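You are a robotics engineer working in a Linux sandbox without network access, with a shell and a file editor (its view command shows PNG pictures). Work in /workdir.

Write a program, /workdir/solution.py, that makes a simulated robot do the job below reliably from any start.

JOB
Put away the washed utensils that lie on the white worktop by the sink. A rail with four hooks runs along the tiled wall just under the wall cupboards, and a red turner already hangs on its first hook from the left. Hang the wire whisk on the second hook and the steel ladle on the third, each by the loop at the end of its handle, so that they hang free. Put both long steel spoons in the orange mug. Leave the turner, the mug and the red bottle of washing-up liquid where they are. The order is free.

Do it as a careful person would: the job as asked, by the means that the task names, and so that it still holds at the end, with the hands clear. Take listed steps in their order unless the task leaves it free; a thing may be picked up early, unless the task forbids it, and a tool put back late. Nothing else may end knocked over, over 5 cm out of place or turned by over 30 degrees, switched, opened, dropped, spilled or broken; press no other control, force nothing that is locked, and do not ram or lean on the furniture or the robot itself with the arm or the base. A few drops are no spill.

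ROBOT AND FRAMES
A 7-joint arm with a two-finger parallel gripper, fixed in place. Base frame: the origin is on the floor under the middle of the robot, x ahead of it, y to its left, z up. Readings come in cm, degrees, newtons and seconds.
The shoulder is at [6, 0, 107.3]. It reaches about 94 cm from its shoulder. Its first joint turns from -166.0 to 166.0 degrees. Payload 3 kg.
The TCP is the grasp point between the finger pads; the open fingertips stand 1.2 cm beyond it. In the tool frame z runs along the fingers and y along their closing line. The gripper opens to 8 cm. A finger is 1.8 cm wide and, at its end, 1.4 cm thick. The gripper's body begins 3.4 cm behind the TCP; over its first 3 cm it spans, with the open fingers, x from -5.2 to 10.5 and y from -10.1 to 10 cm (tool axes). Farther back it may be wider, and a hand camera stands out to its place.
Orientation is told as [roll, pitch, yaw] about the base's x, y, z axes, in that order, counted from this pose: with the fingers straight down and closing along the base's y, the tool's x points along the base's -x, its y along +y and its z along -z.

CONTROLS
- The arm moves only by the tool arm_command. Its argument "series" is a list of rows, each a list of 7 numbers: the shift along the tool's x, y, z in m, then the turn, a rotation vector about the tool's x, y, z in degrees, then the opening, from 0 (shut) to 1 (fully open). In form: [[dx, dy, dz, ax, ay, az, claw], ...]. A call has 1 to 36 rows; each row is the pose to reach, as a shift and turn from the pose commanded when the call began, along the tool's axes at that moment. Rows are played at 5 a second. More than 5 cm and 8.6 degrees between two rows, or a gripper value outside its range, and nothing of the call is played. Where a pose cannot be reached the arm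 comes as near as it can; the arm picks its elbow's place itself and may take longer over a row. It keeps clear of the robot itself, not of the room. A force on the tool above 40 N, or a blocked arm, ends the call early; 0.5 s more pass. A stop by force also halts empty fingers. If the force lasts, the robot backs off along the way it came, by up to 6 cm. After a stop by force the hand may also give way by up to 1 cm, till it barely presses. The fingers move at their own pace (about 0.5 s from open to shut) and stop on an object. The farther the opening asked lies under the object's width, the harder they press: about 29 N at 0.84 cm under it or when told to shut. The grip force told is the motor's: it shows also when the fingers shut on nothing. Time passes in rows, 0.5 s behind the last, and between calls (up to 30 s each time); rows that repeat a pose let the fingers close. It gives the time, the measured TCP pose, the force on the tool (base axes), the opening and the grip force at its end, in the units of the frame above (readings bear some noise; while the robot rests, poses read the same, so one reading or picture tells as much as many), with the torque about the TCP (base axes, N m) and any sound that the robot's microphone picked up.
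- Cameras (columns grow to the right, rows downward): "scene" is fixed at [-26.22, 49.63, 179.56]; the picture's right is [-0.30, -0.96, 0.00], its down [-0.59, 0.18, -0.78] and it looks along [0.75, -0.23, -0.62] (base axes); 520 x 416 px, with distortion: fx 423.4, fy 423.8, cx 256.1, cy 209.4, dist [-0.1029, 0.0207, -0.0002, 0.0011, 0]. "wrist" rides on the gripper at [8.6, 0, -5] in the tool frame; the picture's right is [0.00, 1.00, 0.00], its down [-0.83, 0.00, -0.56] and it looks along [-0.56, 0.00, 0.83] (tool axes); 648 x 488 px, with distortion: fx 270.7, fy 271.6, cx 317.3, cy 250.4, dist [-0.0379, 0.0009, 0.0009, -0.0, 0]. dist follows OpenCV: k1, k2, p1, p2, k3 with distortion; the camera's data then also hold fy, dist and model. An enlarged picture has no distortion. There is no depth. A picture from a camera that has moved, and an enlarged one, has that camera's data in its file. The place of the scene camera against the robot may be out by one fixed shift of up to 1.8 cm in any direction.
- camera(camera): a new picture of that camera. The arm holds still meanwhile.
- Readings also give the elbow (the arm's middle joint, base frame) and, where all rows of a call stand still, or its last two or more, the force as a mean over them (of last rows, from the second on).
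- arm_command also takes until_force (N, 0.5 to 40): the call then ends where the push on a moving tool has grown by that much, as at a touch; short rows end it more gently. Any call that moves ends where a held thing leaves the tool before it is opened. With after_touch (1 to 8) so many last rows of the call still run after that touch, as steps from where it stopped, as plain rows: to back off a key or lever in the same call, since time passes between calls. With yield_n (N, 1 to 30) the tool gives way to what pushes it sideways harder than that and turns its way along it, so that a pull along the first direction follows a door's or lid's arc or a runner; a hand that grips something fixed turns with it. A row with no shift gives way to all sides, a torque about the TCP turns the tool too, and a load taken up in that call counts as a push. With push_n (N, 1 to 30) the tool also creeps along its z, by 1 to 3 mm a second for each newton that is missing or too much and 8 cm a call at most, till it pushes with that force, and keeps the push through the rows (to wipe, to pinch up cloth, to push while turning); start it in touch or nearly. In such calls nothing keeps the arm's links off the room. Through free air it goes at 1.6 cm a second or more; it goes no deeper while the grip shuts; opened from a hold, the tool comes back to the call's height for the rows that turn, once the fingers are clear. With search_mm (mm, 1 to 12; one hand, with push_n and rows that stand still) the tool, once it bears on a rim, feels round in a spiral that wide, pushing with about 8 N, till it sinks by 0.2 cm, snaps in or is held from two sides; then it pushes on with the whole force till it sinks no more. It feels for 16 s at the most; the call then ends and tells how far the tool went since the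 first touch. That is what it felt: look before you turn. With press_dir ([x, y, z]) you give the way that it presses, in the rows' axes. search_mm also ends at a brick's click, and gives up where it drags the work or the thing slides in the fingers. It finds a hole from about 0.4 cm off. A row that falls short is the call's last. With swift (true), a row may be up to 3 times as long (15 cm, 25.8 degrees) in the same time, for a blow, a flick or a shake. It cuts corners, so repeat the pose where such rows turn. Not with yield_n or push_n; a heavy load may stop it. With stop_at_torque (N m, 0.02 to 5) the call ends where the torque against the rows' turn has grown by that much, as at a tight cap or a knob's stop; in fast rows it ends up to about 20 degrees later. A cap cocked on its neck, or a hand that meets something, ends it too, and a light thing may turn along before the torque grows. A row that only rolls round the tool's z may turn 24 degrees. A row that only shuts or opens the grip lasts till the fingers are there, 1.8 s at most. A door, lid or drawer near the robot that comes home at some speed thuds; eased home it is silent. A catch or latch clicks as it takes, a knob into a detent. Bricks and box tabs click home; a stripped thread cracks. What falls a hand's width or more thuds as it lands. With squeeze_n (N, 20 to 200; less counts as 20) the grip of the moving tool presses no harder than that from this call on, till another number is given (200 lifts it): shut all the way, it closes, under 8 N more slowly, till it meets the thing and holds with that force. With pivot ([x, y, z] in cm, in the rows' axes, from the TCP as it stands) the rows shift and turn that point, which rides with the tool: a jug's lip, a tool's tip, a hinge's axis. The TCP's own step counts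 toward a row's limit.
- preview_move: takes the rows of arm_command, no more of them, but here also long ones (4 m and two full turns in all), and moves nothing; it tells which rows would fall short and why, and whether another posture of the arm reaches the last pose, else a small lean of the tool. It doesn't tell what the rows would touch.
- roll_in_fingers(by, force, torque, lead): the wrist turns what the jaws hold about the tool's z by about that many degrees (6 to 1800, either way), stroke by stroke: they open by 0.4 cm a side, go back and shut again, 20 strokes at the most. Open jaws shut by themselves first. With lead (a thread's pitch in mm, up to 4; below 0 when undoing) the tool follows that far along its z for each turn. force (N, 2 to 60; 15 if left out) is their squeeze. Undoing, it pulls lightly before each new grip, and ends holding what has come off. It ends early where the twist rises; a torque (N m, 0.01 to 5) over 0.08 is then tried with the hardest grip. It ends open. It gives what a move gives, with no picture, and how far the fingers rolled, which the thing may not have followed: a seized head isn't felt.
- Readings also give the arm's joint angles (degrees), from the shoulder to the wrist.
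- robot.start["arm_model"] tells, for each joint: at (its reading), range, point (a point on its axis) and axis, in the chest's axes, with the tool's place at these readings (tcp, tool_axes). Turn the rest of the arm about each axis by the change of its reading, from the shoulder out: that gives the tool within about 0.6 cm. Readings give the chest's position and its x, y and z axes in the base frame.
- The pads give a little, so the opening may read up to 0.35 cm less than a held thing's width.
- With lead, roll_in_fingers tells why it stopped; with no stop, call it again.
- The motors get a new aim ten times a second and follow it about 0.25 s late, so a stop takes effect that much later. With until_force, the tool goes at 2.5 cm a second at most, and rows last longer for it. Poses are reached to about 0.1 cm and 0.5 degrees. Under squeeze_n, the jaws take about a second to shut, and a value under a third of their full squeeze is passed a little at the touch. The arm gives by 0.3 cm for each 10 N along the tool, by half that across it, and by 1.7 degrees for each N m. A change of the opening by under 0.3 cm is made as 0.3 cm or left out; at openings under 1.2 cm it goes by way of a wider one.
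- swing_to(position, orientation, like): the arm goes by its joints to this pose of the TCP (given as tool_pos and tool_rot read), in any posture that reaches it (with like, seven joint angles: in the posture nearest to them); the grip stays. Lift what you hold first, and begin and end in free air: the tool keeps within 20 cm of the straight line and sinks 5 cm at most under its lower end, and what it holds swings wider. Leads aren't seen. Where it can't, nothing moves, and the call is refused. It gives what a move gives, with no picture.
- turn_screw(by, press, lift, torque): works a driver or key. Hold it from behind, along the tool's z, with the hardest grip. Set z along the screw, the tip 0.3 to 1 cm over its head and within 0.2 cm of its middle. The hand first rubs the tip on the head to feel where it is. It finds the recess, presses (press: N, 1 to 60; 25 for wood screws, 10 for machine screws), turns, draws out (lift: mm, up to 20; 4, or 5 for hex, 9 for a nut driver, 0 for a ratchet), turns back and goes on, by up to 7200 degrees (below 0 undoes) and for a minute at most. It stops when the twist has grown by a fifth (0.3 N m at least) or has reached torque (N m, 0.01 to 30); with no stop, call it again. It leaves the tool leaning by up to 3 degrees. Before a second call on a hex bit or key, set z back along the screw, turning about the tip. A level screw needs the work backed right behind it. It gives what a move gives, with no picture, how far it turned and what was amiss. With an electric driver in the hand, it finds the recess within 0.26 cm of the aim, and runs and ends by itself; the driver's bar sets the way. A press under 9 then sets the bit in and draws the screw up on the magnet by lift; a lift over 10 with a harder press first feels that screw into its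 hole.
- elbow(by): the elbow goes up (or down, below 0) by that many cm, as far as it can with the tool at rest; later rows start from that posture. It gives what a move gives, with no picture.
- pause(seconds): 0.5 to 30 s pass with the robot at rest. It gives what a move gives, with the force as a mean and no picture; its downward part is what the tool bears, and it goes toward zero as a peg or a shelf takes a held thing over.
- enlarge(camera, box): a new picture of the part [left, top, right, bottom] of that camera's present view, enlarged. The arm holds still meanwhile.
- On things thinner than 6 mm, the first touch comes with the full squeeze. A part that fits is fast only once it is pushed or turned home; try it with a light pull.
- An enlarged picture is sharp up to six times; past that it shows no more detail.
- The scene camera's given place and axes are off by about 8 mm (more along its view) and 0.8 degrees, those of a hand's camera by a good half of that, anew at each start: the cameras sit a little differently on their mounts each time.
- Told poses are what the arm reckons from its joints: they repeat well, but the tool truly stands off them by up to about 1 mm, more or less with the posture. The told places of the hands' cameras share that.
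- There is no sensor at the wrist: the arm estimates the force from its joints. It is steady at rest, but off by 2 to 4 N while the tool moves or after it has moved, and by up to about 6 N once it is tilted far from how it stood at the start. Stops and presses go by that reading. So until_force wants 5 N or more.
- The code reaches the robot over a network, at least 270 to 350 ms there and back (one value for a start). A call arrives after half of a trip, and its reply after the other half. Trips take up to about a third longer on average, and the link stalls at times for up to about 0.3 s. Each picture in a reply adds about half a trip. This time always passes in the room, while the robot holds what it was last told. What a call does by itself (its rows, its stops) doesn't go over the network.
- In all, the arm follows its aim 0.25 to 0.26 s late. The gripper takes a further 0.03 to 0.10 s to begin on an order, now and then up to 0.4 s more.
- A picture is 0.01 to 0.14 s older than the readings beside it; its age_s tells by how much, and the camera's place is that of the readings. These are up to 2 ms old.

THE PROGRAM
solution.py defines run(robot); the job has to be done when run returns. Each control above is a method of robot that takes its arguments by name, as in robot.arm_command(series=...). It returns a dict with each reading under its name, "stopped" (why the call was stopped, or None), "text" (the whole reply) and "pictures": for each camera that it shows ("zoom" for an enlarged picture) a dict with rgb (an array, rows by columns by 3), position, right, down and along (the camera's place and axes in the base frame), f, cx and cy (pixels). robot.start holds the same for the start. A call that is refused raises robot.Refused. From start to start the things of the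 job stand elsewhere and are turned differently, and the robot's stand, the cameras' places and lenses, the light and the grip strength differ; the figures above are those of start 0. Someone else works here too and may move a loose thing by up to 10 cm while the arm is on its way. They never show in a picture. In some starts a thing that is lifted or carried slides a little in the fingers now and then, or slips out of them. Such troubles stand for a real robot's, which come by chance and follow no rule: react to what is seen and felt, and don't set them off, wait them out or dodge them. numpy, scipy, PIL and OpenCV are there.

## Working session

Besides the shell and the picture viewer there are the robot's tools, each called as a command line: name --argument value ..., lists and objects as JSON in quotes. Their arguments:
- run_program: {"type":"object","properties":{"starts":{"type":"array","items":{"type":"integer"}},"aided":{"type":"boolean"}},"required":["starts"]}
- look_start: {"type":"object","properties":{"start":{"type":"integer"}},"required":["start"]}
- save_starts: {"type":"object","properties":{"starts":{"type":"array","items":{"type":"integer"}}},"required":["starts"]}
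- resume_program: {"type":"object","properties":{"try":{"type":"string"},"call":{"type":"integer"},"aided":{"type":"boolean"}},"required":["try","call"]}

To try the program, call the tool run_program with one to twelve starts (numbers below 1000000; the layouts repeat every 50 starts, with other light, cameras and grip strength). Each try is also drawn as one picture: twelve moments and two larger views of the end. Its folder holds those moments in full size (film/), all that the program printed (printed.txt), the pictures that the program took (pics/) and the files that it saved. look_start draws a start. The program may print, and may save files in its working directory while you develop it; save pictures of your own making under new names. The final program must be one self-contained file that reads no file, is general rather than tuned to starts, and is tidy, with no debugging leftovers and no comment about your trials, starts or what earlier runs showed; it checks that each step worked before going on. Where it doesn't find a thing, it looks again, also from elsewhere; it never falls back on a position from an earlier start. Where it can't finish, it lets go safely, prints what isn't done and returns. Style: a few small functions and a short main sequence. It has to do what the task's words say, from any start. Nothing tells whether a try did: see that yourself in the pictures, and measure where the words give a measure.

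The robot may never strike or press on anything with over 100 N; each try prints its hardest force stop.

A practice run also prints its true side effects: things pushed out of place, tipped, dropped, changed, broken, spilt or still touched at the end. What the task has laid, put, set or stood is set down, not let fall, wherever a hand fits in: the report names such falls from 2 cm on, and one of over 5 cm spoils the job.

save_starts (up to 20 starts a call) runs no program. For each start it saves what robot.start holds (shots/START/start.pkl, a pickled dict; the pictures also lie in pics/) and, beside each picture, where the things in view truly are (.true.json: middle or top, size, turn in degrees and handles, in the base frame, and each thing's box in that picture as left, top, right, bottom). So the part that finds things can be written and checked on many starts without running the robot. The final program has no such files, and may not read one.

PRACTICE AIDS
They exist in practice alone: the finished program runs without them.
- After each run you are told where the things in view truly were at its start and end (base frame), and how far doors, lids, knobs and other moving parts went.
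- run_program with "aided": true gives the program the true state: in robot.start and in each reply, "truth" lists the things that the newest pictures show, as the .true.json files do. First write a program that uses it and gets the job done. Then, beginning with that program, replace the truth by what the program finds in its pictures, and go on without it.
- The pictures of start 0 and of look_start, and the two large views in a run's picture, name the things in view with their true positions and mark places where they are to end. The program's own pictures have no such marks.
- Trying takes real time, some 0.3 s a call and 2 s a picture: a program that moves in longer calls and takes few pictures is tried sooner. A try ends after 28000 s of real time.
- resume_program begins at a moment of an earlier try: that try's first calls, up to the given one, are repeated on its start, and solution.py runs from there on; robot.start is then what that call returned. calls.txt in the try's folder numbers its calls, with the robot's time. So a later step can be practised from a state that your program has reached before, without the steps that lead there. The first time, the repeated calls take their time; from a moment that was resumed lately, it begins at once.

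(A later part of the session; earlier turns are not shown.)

```bash
mkdir -p /workdir/dev; cd /workdir; cat > dev/base0.py <<'EOF'
import numpy as np, cv2, pickle, time
from scipy.spatial.transform import Rotation as Rot
R0 = np.diag([-1., 1., -1.])
def rot_of(rpy): return Rot.from_euler('xyz', rpy, degrees=True).as_matrix() @ R0
def rpy_of(R): return Rot.from_matrix(R @ R0).as_euler('xyz', degrees=True)
def unit(v): v=np.asarray(v,float); return v/np.linalg.norm(v)
def frame(z, x):
    z=unit(z); x=np.asarray(x,float); x=unit(x-z*(x@z)); return np.column_stack([x,np.cross(z,x),z])
class Arm:
    def __init__(s, robot):
        s.robot=robot; s.take(robot.start); s.p=s.mp.copy(); s.R=s.mR.copy(); s.claw=min(1.,robot.start['gripper_width']/8); s.n=0
    def take(s,r):
        s.r=r; s.mp=np.array(r['tool_pos'],float); s.mR=rot_of(r['tool_rot']); return r
    def go(s,p=None,R=None,claw=None,step=4.5,turn=8,hold=0,**kw):
        p=s.p if p is None else np.asarray(p,float); R=s.R if R is None else R
        if claw is not None: s.claw=claw
        while True:
            d=s.R.T@(p-s.p); w=Rot.from_matrix(s.R.T@R).as_rotvec(degrees=True)
            n=max(1,int(np.ceil(max(np.linalg.norm(d)/step,np.linalg.norm(w)/turn))))
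            m=min(n,36-hold)
            rows=[[*(d*i/n/100),*(w*i/n),s.claw] for i in range(1,m+1)]
            rows+= [rows[-1]]*hold
            r=s.take(s.robot.arm_command(series=[[float(x) for x in a] for a in rows],**kw))
            s.p=s.p+s.R@d*m/n; s.R=s.R@Rot.from_rotvec(w*m/n,degrees=True).as_matrix()
            if r['stopped'] or np.linalg.norm(s.p-s.mp)>1:
                print('STOP',r['text']); s.p=s.mp.copy(); s.R=s.mR.copy(); return r
            if m==n: return r
    def snap(s,name,box=None,cam='wrist'):
        if box is None: r=s.robot.camera(camera=cam); pic=r['pictures'][cam]
        else: r=s.robot.enlarge(camera=cam,box=[int(b) for b in box]); pic=r['pictures']['zoom']
        pic=dict(pic); pic['tp']=s.mp; pic['tR']=s.mR; pic['truth']=r.get('truth')
        pickle.dump(pic,open(name+'.pkl','wb')); return pic
def project(pic,P):
    d=np.asarray(P,float)-pic['position']; z=d@pic['along']; x=d@pic['right']/z; y=d@pic['down']/z
    k=pic.get('dist')
    if k is not None:
        r2=x*x+y*y; g=1+k[0]*r2+k[1]*r2*r2
        x,y=x*g+2*k[2]*x*y+k[3]*(r2+2*x*x), y*g+k[2]*(r2+2*y*y)+2*k[3]*x*y
    return np.stack([pic['cx']+pic['f']*x,pic['cy']+pic.get('fy',pic['f'])*y],-1)
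CAM=np.array([8.6,0,-5.]); CA=unit([-.56,0,.83]); CD=unit([-.83,0,-.56])
RC=np.column_stack([[0,1,0],CD,CA])
def cam_pose(eye,target,down):
    a=unit(np.asarray(target,float)-eye); d=np.asarray(down,float); d=unit(d-a*(d@a))
    R=np.column_stack([np.cross(d,a),d,a])@RC.T
    return eye-R@CAM,R
def box_at(pic,P,h):
    u,v=project(pic,P); return [u-h*4/3,v-h,u+h*4/3,v+h]
EOF
cat > dev/ex1.py <<'EOF'
def run(robot):
    a=Arm(robot); print(robot.start['truth'])
    T={t['name']:t for t in (robot.start['truth']['things'] if isinstance(robot.start['truth'],dict) else robot.start['truth'])}
    for nm in ('whisk','ladle'):
        t=T[nm]; c=np.array(t['centre']); y=np.radians(t['yaw']); d=np.array([np.cos(y),np.sin(y),0])
        end=c-d*13; end[2]=92.4
        r=a.go(*cam_pose(c+[-3,0,28],c,[1,0,0])); print(r['text'],r.keys(),r['pictures'].keys())
        pic=a.snap(nm+'_top'); z=a.snap(nm+'_topz',box_at(pic,end,40)); print({k:(v if k!='rgb' else v.shape) for k,v in z.items()})
        r=a.go(*cam_pose(end+[-7,0,17],end,[1,0,0]))
        pic=a.snap(nm+'_end'); a.snap(nm+'_endz',box_at(pic,end,50))
        r=a.go(*cam_pose(end+[-7,12,16],end,[1,0,0]))
        pic=a.snap(nm+'_side'); a.snap(nm+'_sidez',box_at(pic,end,50))
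    a.go([45,0,125])
    h=np.array([86.5,10,142.5])
    r=a.go(*cam_pose(np.array([50,10,128.]),h,[0,0,1]));print(r['text'])
    pic=a.snap('hook'); a.snap('hookz',box_at(pic,h,100)); print(pic['truth'])
    r=a.go(*cam_pose(np.array([62,-10,130.]),h,[0,0,1]));print(r['text'])
    pic=a.snap('hook2'); a.snap('hook2z',box_at(pic,h,60))
EOF
cat dev/base0.py dev/ex1.py > solution.py
```

```text
(no output)
```

run_program --starts '[3]' --aided true

```text
start 3: the program ran to its end; ended at 30 s after 25 calls; force stops 0; side effects: none; picture: runs/004_start3/film.png
truly, at the start (base frame, cm): long spoon middle [41.9, -35.5, 91.2], turned 143.0 degrees; mug middle [39.1, -65.3, 95.6], turned -101.0 degrees; whisk middle [55.0, 2.0, 93.7], turned 180.0 degrees; ladle middle [55.0, -9.0, 95.4], turned 180.0 degrees; long spoon middle [58.7, -28.3, 91.2], turned -1.0 degrees
truly, at the end (base frame, cm): long spoon middle [41.9, -35.5, 91.2], turned 143.0 degrees; mug middle [39.1, -65.3, 95.6], turned -101.0 degrees; whisk middle [55.0, 2.0, 93.7], turned 180.0 degrees; second utensil rail hook top [91.5, 15.0, 142.5], turned -90.0 degrees; ladle middle [55.0, -9.0, 95.4], turned 180.0 degrees; third utensil rail hook top [91.5, 5.0, 142.5], turned -90.0 degrees; long spoon middle [58.7, -28.3, 91.2], turned -1.0 degrees; turner middle [91.3, 25.0, 126.6], turned 180.0 degrees; waste dryer lid middle [77.8, -41.0, 113.8], turned to -0.0 degrees (shut 0.0, open 95.0)
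truly, parts that move: tap spout turns from 0 (shut) to 60 (open) degrees: 0 at the start, 0 to 0 on the way, 0 at the end; food waste dryer start key slides from 0 (shut) to 2 (open) mm: -0 at the start, -0 to -0 on the way, -0 at the end; tap lever turns from 0 (shut) to 40 (open) degrees: -0 at the start, -0 to -0 on the way, -0 at the end; waste dryer lid turns from 0 (shut) to 95 (open) degrees: -0 at the start, -0 to -0 on the way, -0 at the end; food waste dryer stop key slides from 0 (shut) to 2 (open) mm: -0 at the start, -0 to -0 on the way, -0 at the end
.0, 95.0]}, {'name': 'food waste dryer stop key', 'centre': [66.8, -43.5, 98.0], 'handles': [[66.6, -43.5, 98.0]], 'moves': 'slides', 'axis': [1.0, 0.0, 0.0], 'now': -0.0, 'shut_open': [0.0, 0.2]}, {'name': 'food waste dryer', 'centre': [78.0, -41.0, 101.0], 'size': [22.0, 22.0, 20.0], 'yaw': -90.0, 'tilt': 0, 'foot_top_z': [91.0, 111.0]}]}
time_s: 25.1
tool_pos: [56.74, 9.98, 135.37]
tool_rot: [1.2, -77.5, -1.1]
ft_force: [-2.4, -1.7, 0.0]
wrist_torque: [-0.04, 0.19, 0.34]
gripper_width: 8.01
grip_force: 0.1
joint angles: [0.0, -30.6, 1.7, 133.0, -79.9, 1.1, 81.3]
elbow: [-3.01, 0.18, 138.7]
joints allow a turn about the tool's z of: [170.0, -290.0]
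chest position: [0.03, -0.0, 107.29]
chest axes: [[1.0, 0.0, 0.0], [0.0, 1.0, 0.0], [0.0, 0.0, 1.0]]
[{'name': 'long spoon', 'centre': [41.9, -35.5, 91.2], 'size': [4.0, 20.9, 0.8], 'yaw': 143.0, 'tilt': 1, 'foot_top_z': [90.6, 91.9]}, {'name': 'mug', 'centre': [39.1, -65.3, 95.6], 'size': [11.9, 8.0, 9.2], 'yaw': -101.0, 'tilt': 0, 'foot_top_z': [91.0, 100.2], 'handles': [[38.1, -70.5, 96.2]]}, {'name': 'whisk', 'centre': [55.0, 2.0, 93.7], 'size': [28.9, 5.6, 5.3], 'yaw': 180.0, 'tilt': 0, 'foot_top_z': [91.0, 96.3], 'handles': [[63.0, 2.2, 92.4]]}, {'name': 'second utensil rail hook', 'top': [91.5, 15.0, 142.5], 'size': [0.8, 1.5], 'yaw': -90.0}, {'name': 'ladle', 'centre': [55.0, -9.0, 95.4], 'size': [30.9, 8.2, 8.7], 'yaw': 180.0, 'tilt': 0, 'foot_top_z': [91.0, 99.7], 'handles': [[60.6, -9.1, 92.7]]}, {'name': 'third utensil rail hook', 'top': [91.5, 5.0, 142.5], 'size': [0.8, 1.5], 'yaw': -90.0}, {'name': 'long spoon', 'centre': [58.7, -28.3, 91.2], 'size': [4.0, 20.9, 0.8], 'yaw': -1.0, 'tilt': 1, 'foot_top_z': [90.6, 91.9]}, {'name': 'turner', 'centre': [91.3, 25.0, 126.6], 'size': [32.7, 7.7, 1.9], 'yaw': 180.0, 'tilt': 92, 'foot_top_z': [110.3, 143.0], 'handles': [[91.7, 25.0, 137.2]]}, {'name': 'tap spout', 'centre': [82.5, 35.3, 118.2], 'handles': [[71.3, 35.3, 114.6]], 'moves': 'turns', 'axis': [0.0, 0.0, 1.0], 'pivot': [90.3, 35.3, 100.2], 'now': 0.0, 'shut_open': [0.0, 60.0]}]
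time_s: 29.0
tool_pos: [67.2, -5.76, 137.46]
tool_rot: [-0.5, -77.6, 39.5]
ft_force: [-0.5, -1.1, 0.4]
wrist_torque: [-0.35, 0.18, 0.26]
gripper_width: 8.01
grip_force: 0.0
joint angles: [89.6, -72.2, -64.8, 112.7, -44.4, 28.7, -18.5]
elbow: [13.3, -29.12, 120.28]
joints allow a turn about the tool's z of: [200.0, -200.0]
chest position: [0.03, -0.0, 107.29]
chest axes: [[1.0, 0.0, 0.0], [0.0, 1.0, 0.0], [0.0, 0.0, 1.0]]
```

```bash
cd /workdir; ls runs/004_start3 runs/004_start3/pics; cat runs/004_start3/calls.txt | head -30; cut -c1-600 runs/004_start3/printed.txt | head -40
cat > dev/mont.py <<'EOF'
import sys,pickle,numpy as np,cv2
from PIL import Image
def load(f):
    return pickle.load(open(f,'rb'))['rgb'] if f.endswith('.pkl') else np.array(Image.open(f).convert('RGB'))
def mont(ims,out,cols=3,w=640,h=None,labels=None):
    h=h or int(w*ims[0].shape[0]/ims[0].shape[1]); rows=(len(ims)+cols-1)//cols
    M=np.zeros((rows*h,cols*w,3),np.uint8)
    for i,im in enumerate(ims):
        if im.ndim==2: im=np.dstack([im]*3)
        s=min(w/im.shape[1],h/im.shape[0]); im=cv2.resize(np.ascontiguousarray(im),None,fx=s,fy=s,interpolation=cv2.INTER_AREA if s<1 else cv2.INTER_CUBIC)[:h,:w]
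        if labels: im=cv2.putText(im.copy(),str(labels[i]),(4,14),0,.5,(255,255,0),1)
        M[i//cols*h:i//cols*h+im.shape[0],i%cols*w:i%cols*w+im.shape[1]]=im
    Image.fromarray(M).save(out)
if __name__=='__main__':
    mont([load(f) for f in sys.argv[4:]],sys.argv[1],int(sys.argv[2]),int(sys.argv[3]))
EOF
cd runs/004_start3; python3 ../../dev/mont.py ../../v/a.png 3 600 whisk_top.pkl whisk_endz.pkl whisk_sidez.pkl ladle_top.pkl ladle_endz.pkl ladle_sidez.pkl hook.pkl hookz.pkl hook2z.pkl
```

```text
runs/004_start3:
calls.txt
film
film.png
hook.pkl
hook2.pkl
hook2z.pkl
hookz.pkl
ladle_end.pkl
ladle_endz.pkl
ladle_side.pkl
ladle_sidez.pkl
ladle_top.pkl
ladle_topz.pkl
pics
printed.txt
solution.py
whisk_end.pkl
whisk_endz.pkl
whisk_side.pkl
whisk_sidez.pkl
whisk_top.pkl
whisk_topz.pkl

runs/004_start3/pics:
000_scene.json
000_scene.png
000_wrist.json
000_wrist.png
002_wrist.json
002_wrist.png
003_zoom.json
003_zoom.png
006_wrist.json
006_wrist.png
007_zoom.json
007_zoom.png
009_wrist.json
009_wrist.png
010_zoom.json
010_zoom.png
013_wrist.json
013_wrist.png
014_zoom.json
014_zoom.png
016_wrist.json
016_wrist.png
017_zoom.json
017_zoom.png
020_wrist.json
020_wrist.png
021_zoom.json
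021_zoom.png
025_wrist.json
025_wrist.png
026_zoom.json
026_zoom.png
028_wrist.json
028_wrist.png
029_zoom.json
029_zoom.png
1 2.7 s arm_command
2 3.0 s camera
3 3.4 s enlarge
4 5.3 s arm_command
5 5.6 s camera
6 6.0 s enlarge
7 8.1 s arm_command
8 8.4 s camera
9 8.9 s enlarge
10 11.0 s arm_command
11 11.3 s camera
12 11.7 s enlarge
13 13.5 s arm_command
14 13.8 s camera
15 14.2 s enlarge
16 16.9 s arm_command
17 17.2 s camera
18 17.7 s enlarge
19 21.0 s arm_command
20 25.1 s arm_command
21 25.4 s camera
22 25.9 s enlarge
23 29.0 s arm_command
24 29.2 s camera
25 29.7 s enlarge
[{'name': 'long spoon', 'centre': [41.9, -35.5, 91.2], 'size': [4.0, 20.9, 0.8], 'yaw': 143.0, 'tilt': 1, 'foot_top_z': [90.6, 91.9]}, {'name': 'mug', 'centre': [39.1, -65.3, 95.6], 'size': [11.9, 8.0, 9.2], 'yaw': -101.0, 'tilt': 0, 'foot_top_z': [91.0, 100.2], 'handles': [[38.1, -70.5, 96.2]]}, {'name': 'whisk', 'centre': [55.0, 2.0, 93.7], 'size': [28.9, 5.6, 5.3], 'yaw': 180.0, 'tilt': 0, 'foot_top_z': [91.0, 96.3], 'handles': [[63.0, 2.2, 92.4]]}, {'name': 'ladle', 'centre': [55.0, -9.0, 95.4], 'size': [30.9, 8.2, 8.7], 'yaw': 180.0, 'tilt': 0, 'foot_top_z': [91.0, 99.7], 'handles': [[60.
time_s: 2.7
tool_pos: [57.23, 2.04, 113.26]
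tool_rot: [0.1, 28.2, 0.0]
ft_force: [-2.2, 0.8, -1.0]
wrist_torque: [-0.2, -0.02, -0.01]
gripper_width: 8.01
grip_force: 0.0
joint angles: [0.7, 10.8, 1.3, 92.9, 0.8, 104.4, 2.0]
elbow: [20.03, 0.4, 136.81]
joints allow a turn about the tool's z of: [120.0, -210.0]
chest position: [0.01, -0.0, 107.29]
chest axes: [[1.0, 0.0, 0.0002], [0.0, 1.0, 0.0], [-0.0002, 0.0, 1.0]] dict_keys(['stopped', 'text', 'time_s', 'tool_pos', 'tool_rot', 'ft_force', 'wrist_torque', 'gripper_width', 'grip_force', 'joint angles', 'elbow', "joints allow a turn about the tool's z of", 'chest position', 'chest axes', 'truth', 'pictures']) dict_keys([])
{'position': array([ 52.1 ,   1.94, 121.88]), 'right': array([-5.0e-04,  1.0e+00,  1.4e-03]), 'down': array([9.942e-01, 3.000e-04, 1.076e-01]), 'along': array([ 0.1076,  0.0016, -0.9942]), 'f': 1623.0, 'cx': 325.6, 'cy': -416.9, 'age_s': 0.047, 'rgb': (488, 648, 3), 'tp': array([ 57.23,   2.04, 113.26]), 'tR': array([[-8.81303452e-01,  8.24756254e-04, -4.72550045e-01],
       [ 0.00000000e+00,  9.99998477e-01,  1.74532837e-03],
       [ 4.72550765e-01,  1.53816391e-03, -8.81302110e-01]]), 'truth': [{'name': 'long spoon', 'centre': [41.9, -35.5, 91.2], 'size': [4.0, 20.9, 0.8], 'yaw': 143.0, 'tilt': 1, 'foot_top_z': [90.6, 91.9]}, {'name': 'mug', 'centre': [39.1, -65.3, 95.6], 'size': [11.9, 8.0, 9.2], 'yaw': -101.0, 'tilt': 0, 'foot_top_z': [91.0, 100.2], 'handles': [[38.1, -70.5, 96.2]]}, {'name': 'whisk', 'centre': [55.0, 2.0, 93.7], 'size': [28.9, 5.6, 5.3], 'yaw': 180.0, 'tilt': 0, 'foot_top_z': [91.0, 96.3], 'handles': [[63.0, 2.2, 92.4]]}, {'name': 'ladle', 'centre': [55.0, -9.0, 95.4], 'size': [30.9, 8.2, 8.7]
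time_s: 11.0
tool_pos: [57.22, -8.93, 114.99]
tool_rot: [0.4, 27.9, 0.3]
ft_force: [-0.2, 0.5, -0.8]
wrist_torque: [-0.15, -0.16, -0.05]
gripper_width: 8.01
grip_force: 0.1
joint angles: [-2.1, 11.7, -6.9, 89.3, -2.7, 106.6, -9.6]
elbow: [20.4, -1.5, 136.61]
joints allow a turn about the tool's z of: [130.0, -200.0]
chest position: [0.05, 0.01, 107.29]
chest axes: [[1.0, 0.0, -0.0002], [0.0, 1.0, -0.0001], [0.0002, 0.0001, 1.0]] dict_keys(['stopped', 'text', 'time_s', 'tool_pos', 'tool_rot', 'ft_force', 'wrist_torque', 'gripper_width', 'grip_force', 'joint angles', 'elbow', "joints allow a turn about the tool's z of", 'chest position', 'chest axes', 'truth', 'pictures']) dict_keys([])
{'position': array([ 52.07,  -9.03, 123.58]), 'right': array([-1.9e-03,  1.0e+00,  1.0e-04]), 'down': array([0.9941, 0.0018, 0.1078]), 'along': array([ 1.078e-01,  3.000e-04, -9.941e-01]), 'f': 1621.4, 'cx': 328.9, 'cy': -373.6, 'age_s': 0.033, 'rgb': (488, 648, 3), 'tp': array([ 57.22,  -8.93, 114.99]), 'tR': array([[-0.88375352, -0.00196914, -0.46794855],
       [-0.00462736,  0.99997903,  0.00453116],
       [ 0.46792981,  0.0061698 , -0.88374409]]), 'truth': [{'name': 'long spoon', 'centre': [41.9, -35.5, 91.2], 'size': [4.0, 20.9, 0.8], 'yaw': 143.0, 'tilt': 1, 'foot_top_z': [90.6, 91.9]}, {'name': 'mug', 'centre': [39.1, -65.3, 95.6], 'size': [11.9, 8.0, 9.2], 'yaw': -101.0, 'tilt': 0, 'foot_top_z': [91.0, 100.2], 'handles': [[38.1, -70.5, 96.2]]}, {'name': 'whisk', 'centre': [55.0, 2.0, 93.7], 'size': [28.9, 5.6, 5.3], 'yaw': 180.0, 'tilt': 0, 'foot_top_z': [91.0, 96.3], 'handles': [[63.0, 2.2, 92.4]]}, {'name': 'ladle', 'centre': [55.0, -9.0, 95.4], 'size': [30.9, 8.2, 8.7], 'yaw': 180
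time_s: 25.1
tool_pos: [56.74, 9.98, 135.37]
tool_rot: [1.2, -77.5, -1.1]
ft_force: [-2.4, -1.7, 0.0]
wrist_torque: [-0.04, 0.19, 0.34]
gripper_width: 8.01
grip_force: 0.1
joint angles: [0.0, -30.6, 1.7, 133.0, -79.9, 1.1, 81.3]
elbow: [-3.01, 0.18, 138.7]
```

View /workdir/v/a.png

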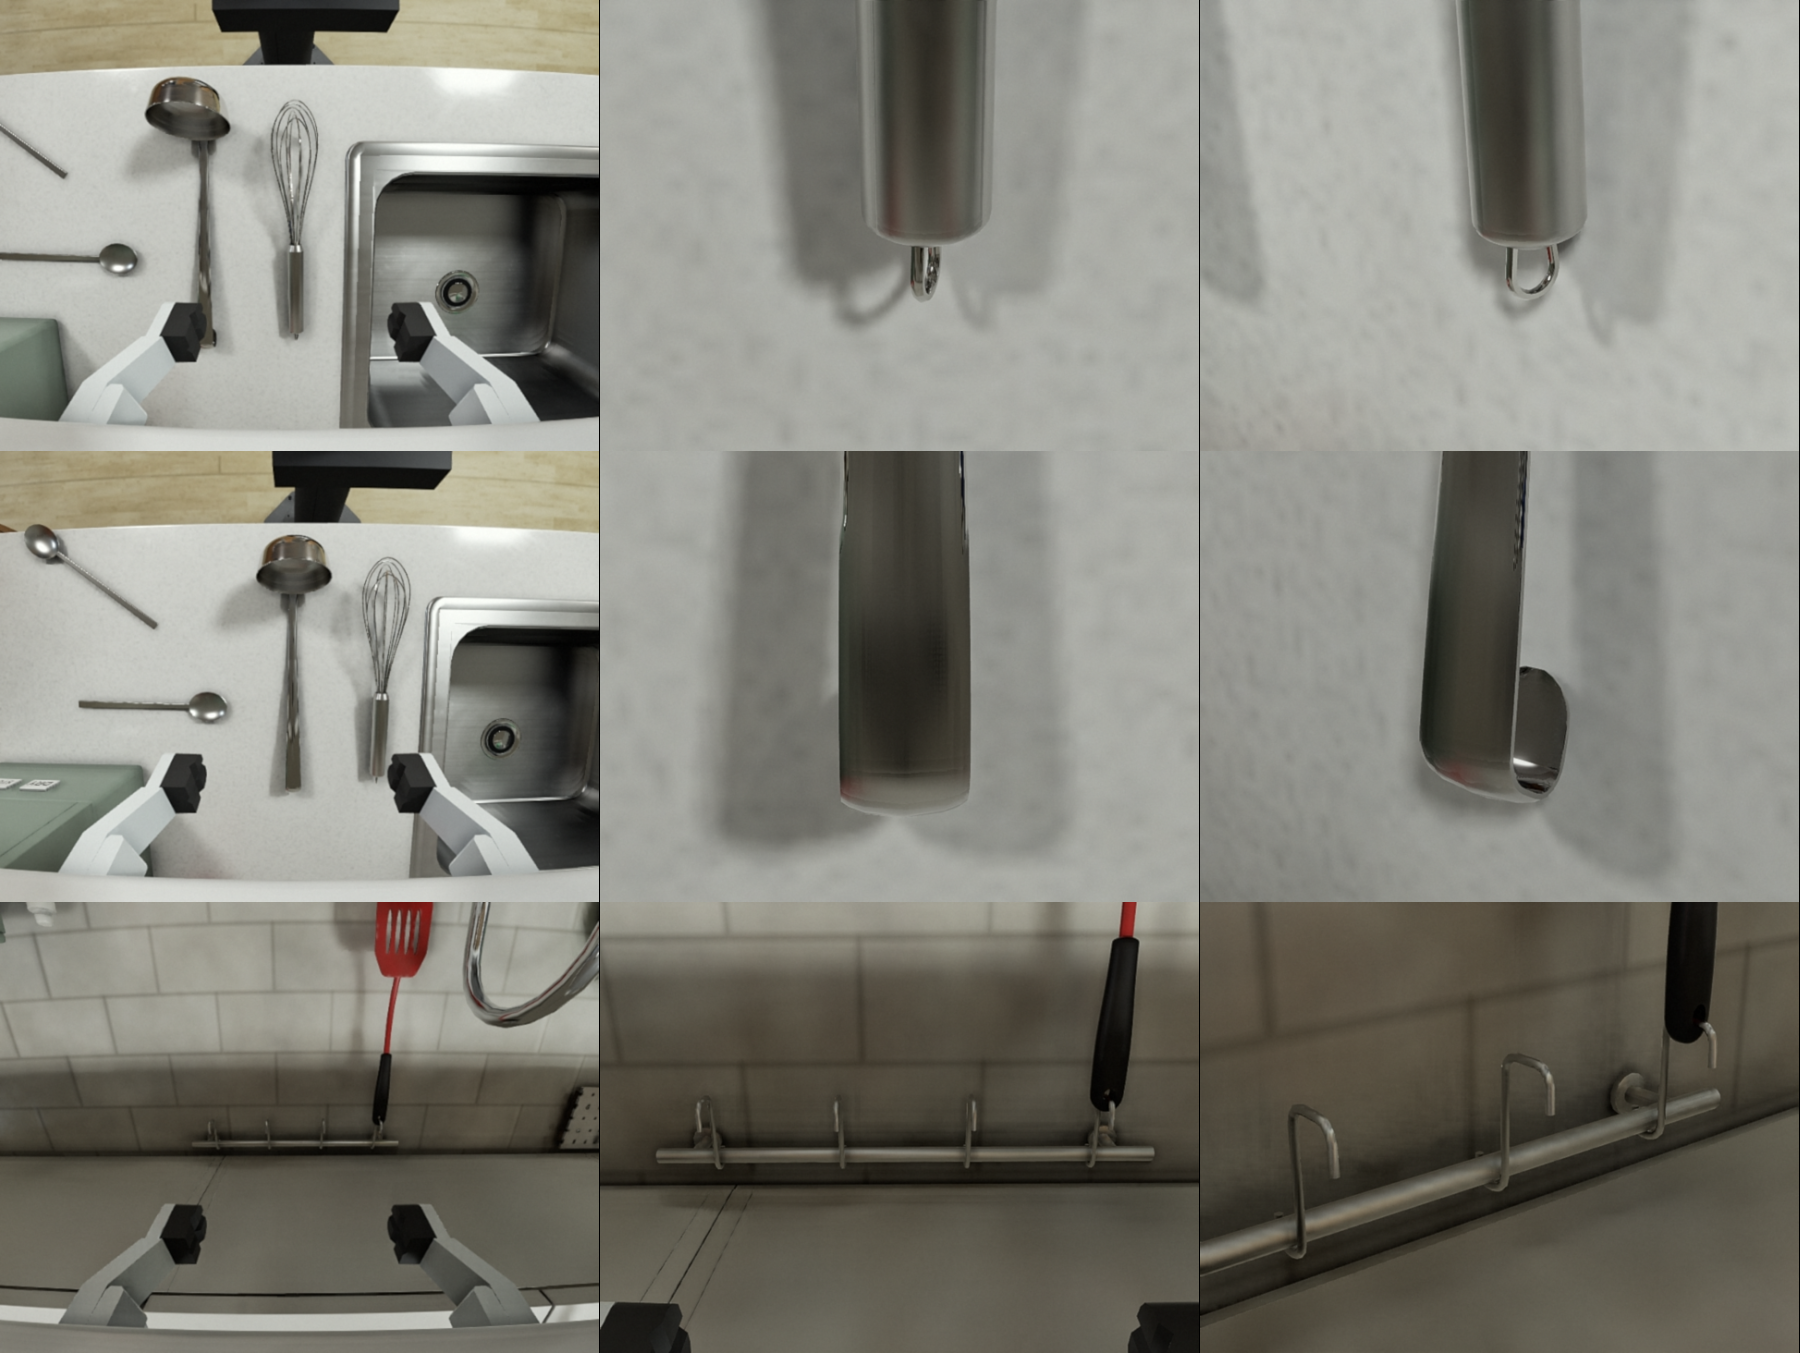

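```bash
cd /workdir; cat > dev/ex2.py <<'EOF'
def run(robot):
    a=Arm(robot)
    T={t['name']:t for t in robot.start['truth']}
    h=np.array([86.5,5,142.5])
    a.snap('s_hook',box_at(robot.start['pictures']['scene'],h,35),'scene')
    for nm,L in (('whisk',14),('ladle',15)):
        t=T[nm]; c=np.array(t['centre']); y=np.radians(t['yaw']); d=np.array([np.cos(y),np.sin(y),0])
        end=c-d*L; end[2]=92.2
        a.snap('s_'+nm,box_at(robot.start['pictures']['scene'],c,45),'scene')
        for i,(off,dn) in enumerate((([-3,0,18],[1,0,0]),([-3,12,13],[0,0,1]),([-3,15,8],[0,0,1]))):
            if nm=='whisk' and i==2: off=[-3,-15,12]
            r=a.go(*cam_pose(end+off,end,dn))
            pic=a.snap(f'{nm}{i}'); a.snap(f'{nm}{i}z',box_at(pic,end,41))
        a.go(a.p+[-10,0,12])
        a.go(None,R0)
    a.go([45,0,125])
    for i,e in enumerate(([58,0,132],[68,-12,133],[72,-14,136],[74,-14,136])):
        r=a.go(*cam_pose(np.array(e,float),h,[0,0,1]));print(r['tool_pos'],r['joint angles'])
        pic=a.snap(f'hook{i}'); a.snap(f'hook{i}z',box_at(pic,h+[0,0,2],50))
EOF
cat dev/base0.py dev/ex2.py > solution.py
```

```text
(no output)
```

run_program --starts '[2]' --aided true

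```text
start 2: the program ran to its end; ended at 43 s after 38 calls; force stops 0; side effects: upper u3 door1 is still touched; picture: runs/005_start2/film.png
truly, at the start (base frame, cm): long spoon middle [55.5, -47.6, 91.2], turned -12.0 degrees; mug middle [43.5, -67.6, 95.6], turned 171.0 degrees; whisk middle [55.0, -7.0, 93.7], turned -172.0 degrees; second utensil rail hook top [86.5, 5.0, 142.5], turned -90.0 degrees; ladle middle [50.0, -19.0, 95.4], turned 180.0 degrees; third utensil rail hook top [86.5, -5.0, 142.5], turned -90.0 degrees; long spoon middle [38.3, -46.1, 91.2], turned -95.0 degrees
truly, at the end (base frame, cm): long spoon middle [55.5, -47.6, 91.2], turned -12.0 degrees; mug middle [43.5, -67.6, 95.6], turned 171.0 degrees; whisk middle [55.0, -7.0, 93.7], turned -172.0 degrees; second utensil rail hook top [86.5, 5.0, 142.5], turned -90.0 degrees; ladle middle [50.0, -19.0, 95.4], turned 180.0 degrees; third utensil rail hook top [86.5, -5.0, 142.5], turned -90.0 degrees; long spoon middle [38.3, -46.1, 91.2], turned -95.0 degrees; turner middle [86.3, 15.0, 126.6], turned 180.0 degrees; tap spout middle [77.5, 25.3, 118.2], turned to 0.0 degrees (shut 0.0, open 60.0)
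truly, parts that move: tap spout turns from 0 (shut) to 60 (open) degrees: 0 at the start, 0 to 0 on the way, 0 at the end; food waste dryer start key slides from 0 (shut) to 2 (open) mm: -0 at the start, -0 to -0 on the way, -0 at the end; waste dryer lid turns from 0 (shut) to 95 (open) degrees: -0 at the start, -0 to -0 on the way, -0 at the end; food waste dryer stop key slides from 0 (shut) to 2 (open) mm: -0 at the start, -0 to -0 on the way, -0 at the end; tap lever turns from 0 (shut) to 40 (open) degrees: -0 at the start, -0 to -0 on the way, -0 at the end
0
grip_force: 0.0
joint angles: [-2.8, -11.5, -0.8, 100.9, -0.4, 99.5, 4.6]
elbow: [7.81, -0.19, 139.91]
joints allow a turn about the tool's z of: [110.0, -220.0]
the wrist leant on something, up to 12 N
chest position: [-0.01, -0.01, 107.32]
chest axes: [[1.0, 0.0, 0.0], [0.0, 1.0, 0.0], [0.0, 0.0, 1.0]]
stops so far: 2
stopped in row 3: the arm was blocked; the commanded pose is now the measured one
STOP time_s: 9.6
tool_pos: [50.8, -3.07, 125.89]
tool_rot: [-0.5, 8.2, -5.8]
ft_force: [-0.1, -2.2, -1.5]
wrist_torque: [0.42, 0.06, -0.21]
gripper_width: 8.0
grip_force: 0.1
joint angles: [-2.6, -13.5, -1.0, 104.4, -0.5, 97.4, 2.1]
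elbow: [6.6, -0.19, 140.01]
joints allow a turn about the tool's z of: [120.0, -210.0]
the wrist leant on something, up to 21 N
chest position: [-0.01, -0.01, 107.32]
chest axes: [[1.0, 0.0, 0.0], [0.0, 1.0, 0.0], [0.0, 0.0, 1.0]]
stops so far: 3
stopped in row 2: the arm was blocked; the commanded pose is now the measured one
[64.8, 1.17, 139.16] [40.8, -23.7, -37.5, 125.9, -20.4, -1.8, 5.6]
[73.0, -7.25, 140.19] [96.5, -59.1, -71.6, 96.0, -16.5, 33.4, -40.2]
STOP time_s: 39.5
tool_pos: [75.24, -7.77, 141.18]
tool_rot: [-0.4, -73.9, 48.6]
ft_force: [-1.9, 1.8, 0.7]
wrist_torque: [-0.62, -0.02, -0.29]
gripper_width: 8.0
grip_force: 0.0
joint angles: [104.7, -59.1, -74.1, 82.8, -15.2, 45.7, -44.4]
elbow: [20.3, -23.11, 125.49]
joints allow a turn about the tool's z of: [190.0, -180.0]
the wrist leant on something, up to 93 N
chest position: [0.0, -0.01, 107.32]
chest axes: [[1.0, 0.0001, 0.0], [-0.0001, 1.0, 0.0001], [0.0, -0.0001, 1.0]]
hardest press of base, trunk or arm so far: 40 N
stops so far: 4
stopped in row 2: the arm was blocked; the commanded pose is now the measured one
[75.24, -7.77, 141.18] [104.7, -59.1, -74.1, 82.8, -15.2, 45.7, -44.4]
STOP time_s: 41.6
tool_pos: [75.37, -7.81, 141.22]
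tool_rot: [-0.5, -74.0, 48.6]
ft_force: [-1.0, 1.9, -0.6]
wrist_torque: [-0.54, -0.04, -0.26]
gripper_width: 8.0
grip_force: 0.1
joint angles: [104.9, -59.1, -74.2, 82.6, -15.2, 45.6, -44.4]
elbow: [20.4, -23.01, 125.5]
joints allow a turn about the tool's z of: [190.0, -180.0]
the wrist leant on something, up to 31 N
chest position: [-0.01, -0.01, 107.32]
chest axes: [[1.0, 0.0, 0.0], [0.0, 1.0, 0.0], [0.0, 0.0, 1.0]]
hardest press of base, trunk or arm so far: 40 N
stops so far: 5
stopped in row 2: the arm was blocked; the commanded pose is now the measured one
[75.37, -7.81, 141.22] [104.9, -59.1, -74.2, 82.6, -15.2, 45.6, -44.4]
```

```bash
cd /workdir/runs/005_start2; head -32 printed.txt | grep -E "tool_|joint ang|leant|STOP"; python3 ../../dev/mont.py ../../v/a.png 3 600 s_hook.pkl s_whisk.pkl s_ladle.pkl whisk1z.pkl whisk2z.pkl ladle2z.pkl hook0z.pkl hook1z.pkl hook2z.pkl; ls film
```

```text
STOP time_s: 4.1
tool_pos: [49.41, -3.12, 129.66]
tool_rot: [0.3, 10.9, 0.1]
joint angles: [-2.1, -12.3, -1.5, 97.1, -0.8, 106.1, -3.7]
the wrist leant on something, up to 50 N
STOP time_s: 6.6
tool_pos: [51.5, -3.02, 126.68]
tool_rot: [-0.9, 8.9, -8.2]
joint angles: [-2.8, -11.5, -0.8, 100.9, -0.4, 99.5, 4.6]
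the wrist leant on something, up to 12 N
STOP time_s: 9.6
tool_pos: [50.8, -3.07, 125.89]
00_0s.png
01_5s.png
02_5s.png
03_10s.png
04_17s.png
05_24s.png
06_24s.png
07_29s.png
08_35s.png
09_40s.png
10_40s.png
11_43s.png
```

View /workdir/v/a.png

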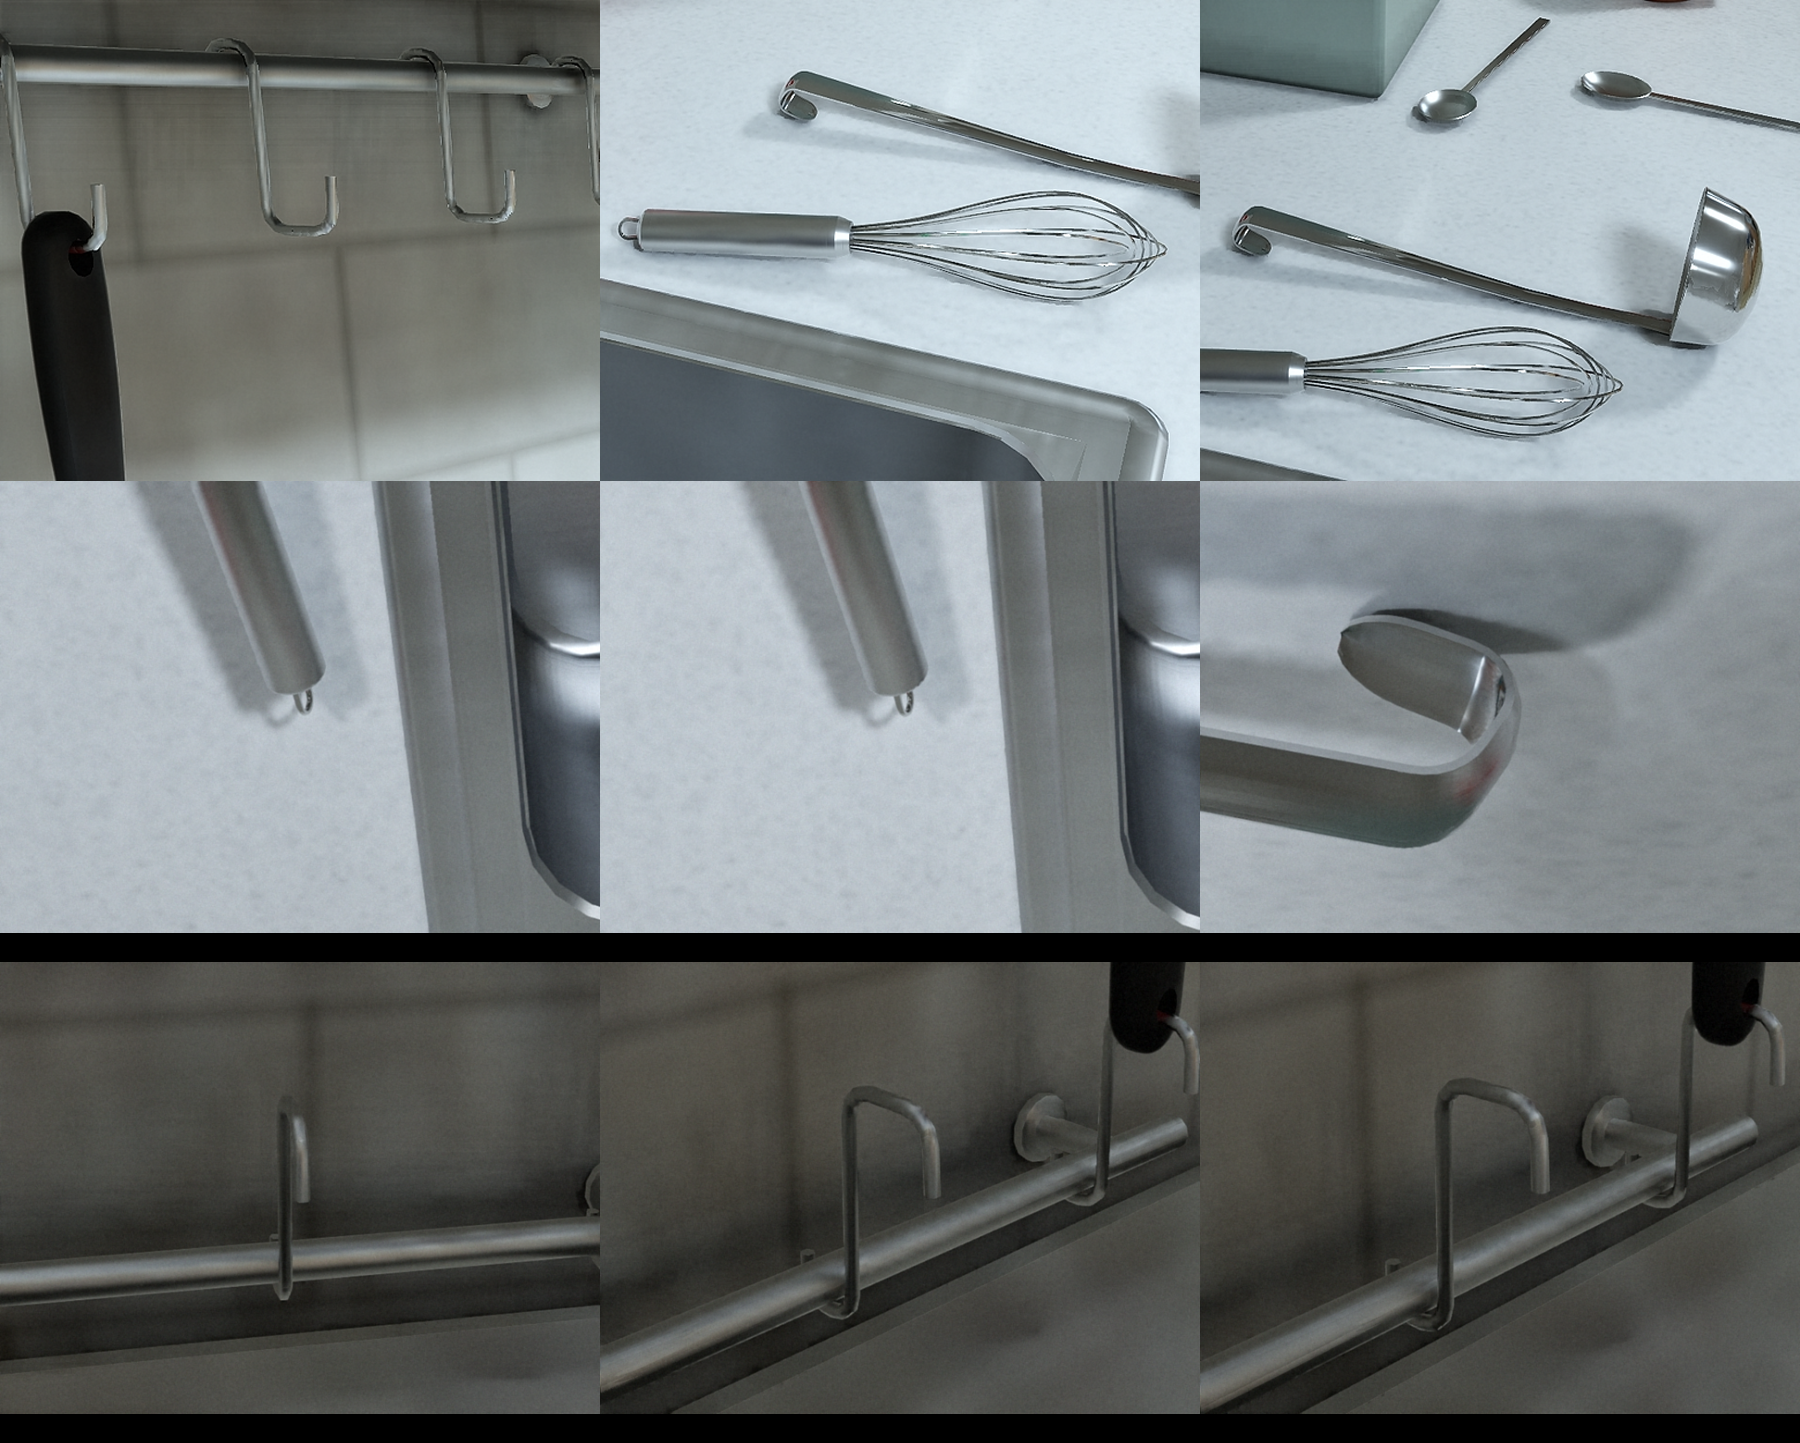

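View /workdir/runs/005_start2/film.png

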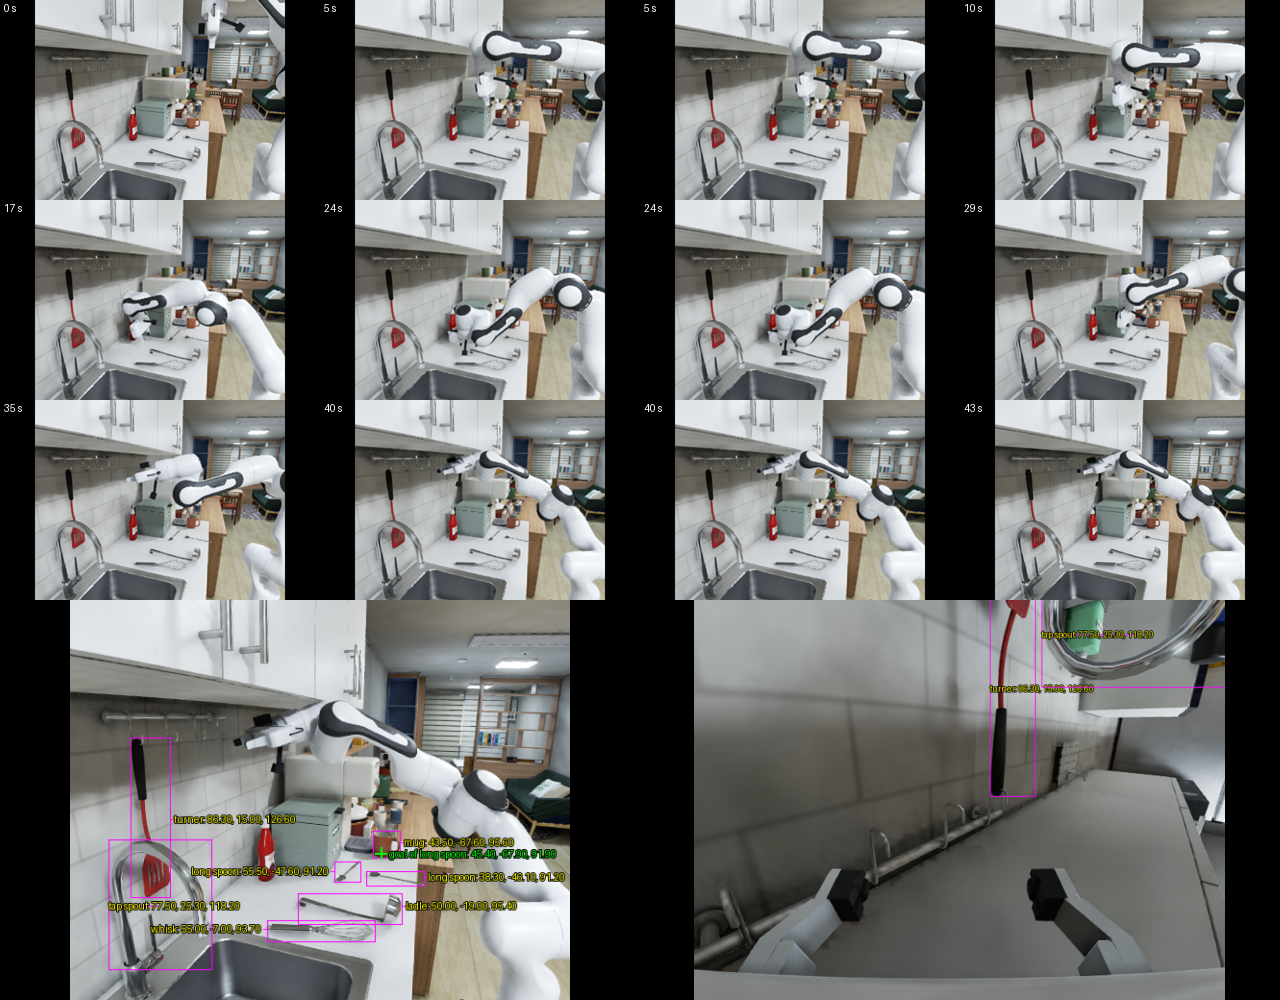

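```bash
cd /workdir; cat > dev/rect.py <<'EOF'
import sys; sys.path.insert(0,'/workdir/dev')
from base0 import *
from mont import mont
def L(f): return pickle.load(open(f,'rb'))
def rect(pic,o,ex,ey,xr,yr,ppc=60,gain=1,grid=1):
    xs=np.arange(xr[0],xr[1],1/ppc); ys=np.arange(yr[1],yr[0],-1/ppc)
    P=np.array(o,float)+xs[None,:,None]*np.array(ex,float)+ys[:,None,None]*np.array(ey,float)
    uv=project(pic,P).astype(np.float32)
    im=cv2.remap(pic['rgb'],uv[...,0],uv[...,1],cv2.INTER_CUBIC); im=np.clip(im*float(gain),0,255).astype(np.uint8)
    ov=im.copy()
    if grid:
      for x in np.arange(np.ceil(xr[0]/grid)*grid,xr[1],grid):
        X=int(round((x-xr[0])*ppc)); cv2.line(ov,(X,0),(X,im.shape[0]),(0,255,255),1); cv2.putText(im,'%g'%x,(X+2,12),0,.4,(255,0,0),1);cv2.putText(ov,'%g'%x,(X+2,12),0,.4,(255,0,0),1)
      for y in np.arange(np.ceil(yr[0]/grid)*grid,yr[1],grid):
        Y=int(round((yr[1]-y)*ppc)); cv2.line(ov,(0,Y),(im.shape[1],Y),(0,255,255),1); cv2.putText(im,'%g'%y,(2,Y-2),0,.4,(255,0,0),1);cv2.putText(ov,'%g'%y,(2,Y-2),0,.4,(255,0,0),1)
    return cv2.addWeighted(im,.7,ov,.3,0)
EOF
python3 - <<'EOF'
import sys; sys.path.insert(0,'/workdir/dev')
from rect import *
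r4='runs/004_start3/'; r5='runs/005_start2/'
ims=[rect(L(r5+'s_hook.pkl'),[86.5,5,142.5],[1,0,0],[0,0,1],(-4,6),(-2,8),gain=1.3),
rect(L(r5+'hook2z.pkl'),[86.5,5,142.5],[1,0,0],[0,0,1],(-4,6),(-2,8),gain=2.3),
rect(L(r4+'hook2z.pkl'),[91.5,15,142.5],[1,0,0],[0,0,1],(-4,6),(-2,8),gain=1.8),
rect(L(r5+'ladle2z.pkl'),[65,-19+1.05,91],[1,0,0],[0,0,1],(-3.5,1.5),(-1,4),120),
rect(L(r4+'whisk_sidez.pkl'),[69,2,91],[1,0,0],[0,0,1],(-3,2),(-1,4),120),
rect(L(r5+'s_whisk.pkl'),[55+14*.99,-7+14*.139,91],[.99,.139,0],[0,0,1],(-3,2),(-1,4),120)]
mont(ims,'v/a.png',3,600)
EOF
```

```text
(no output)
```

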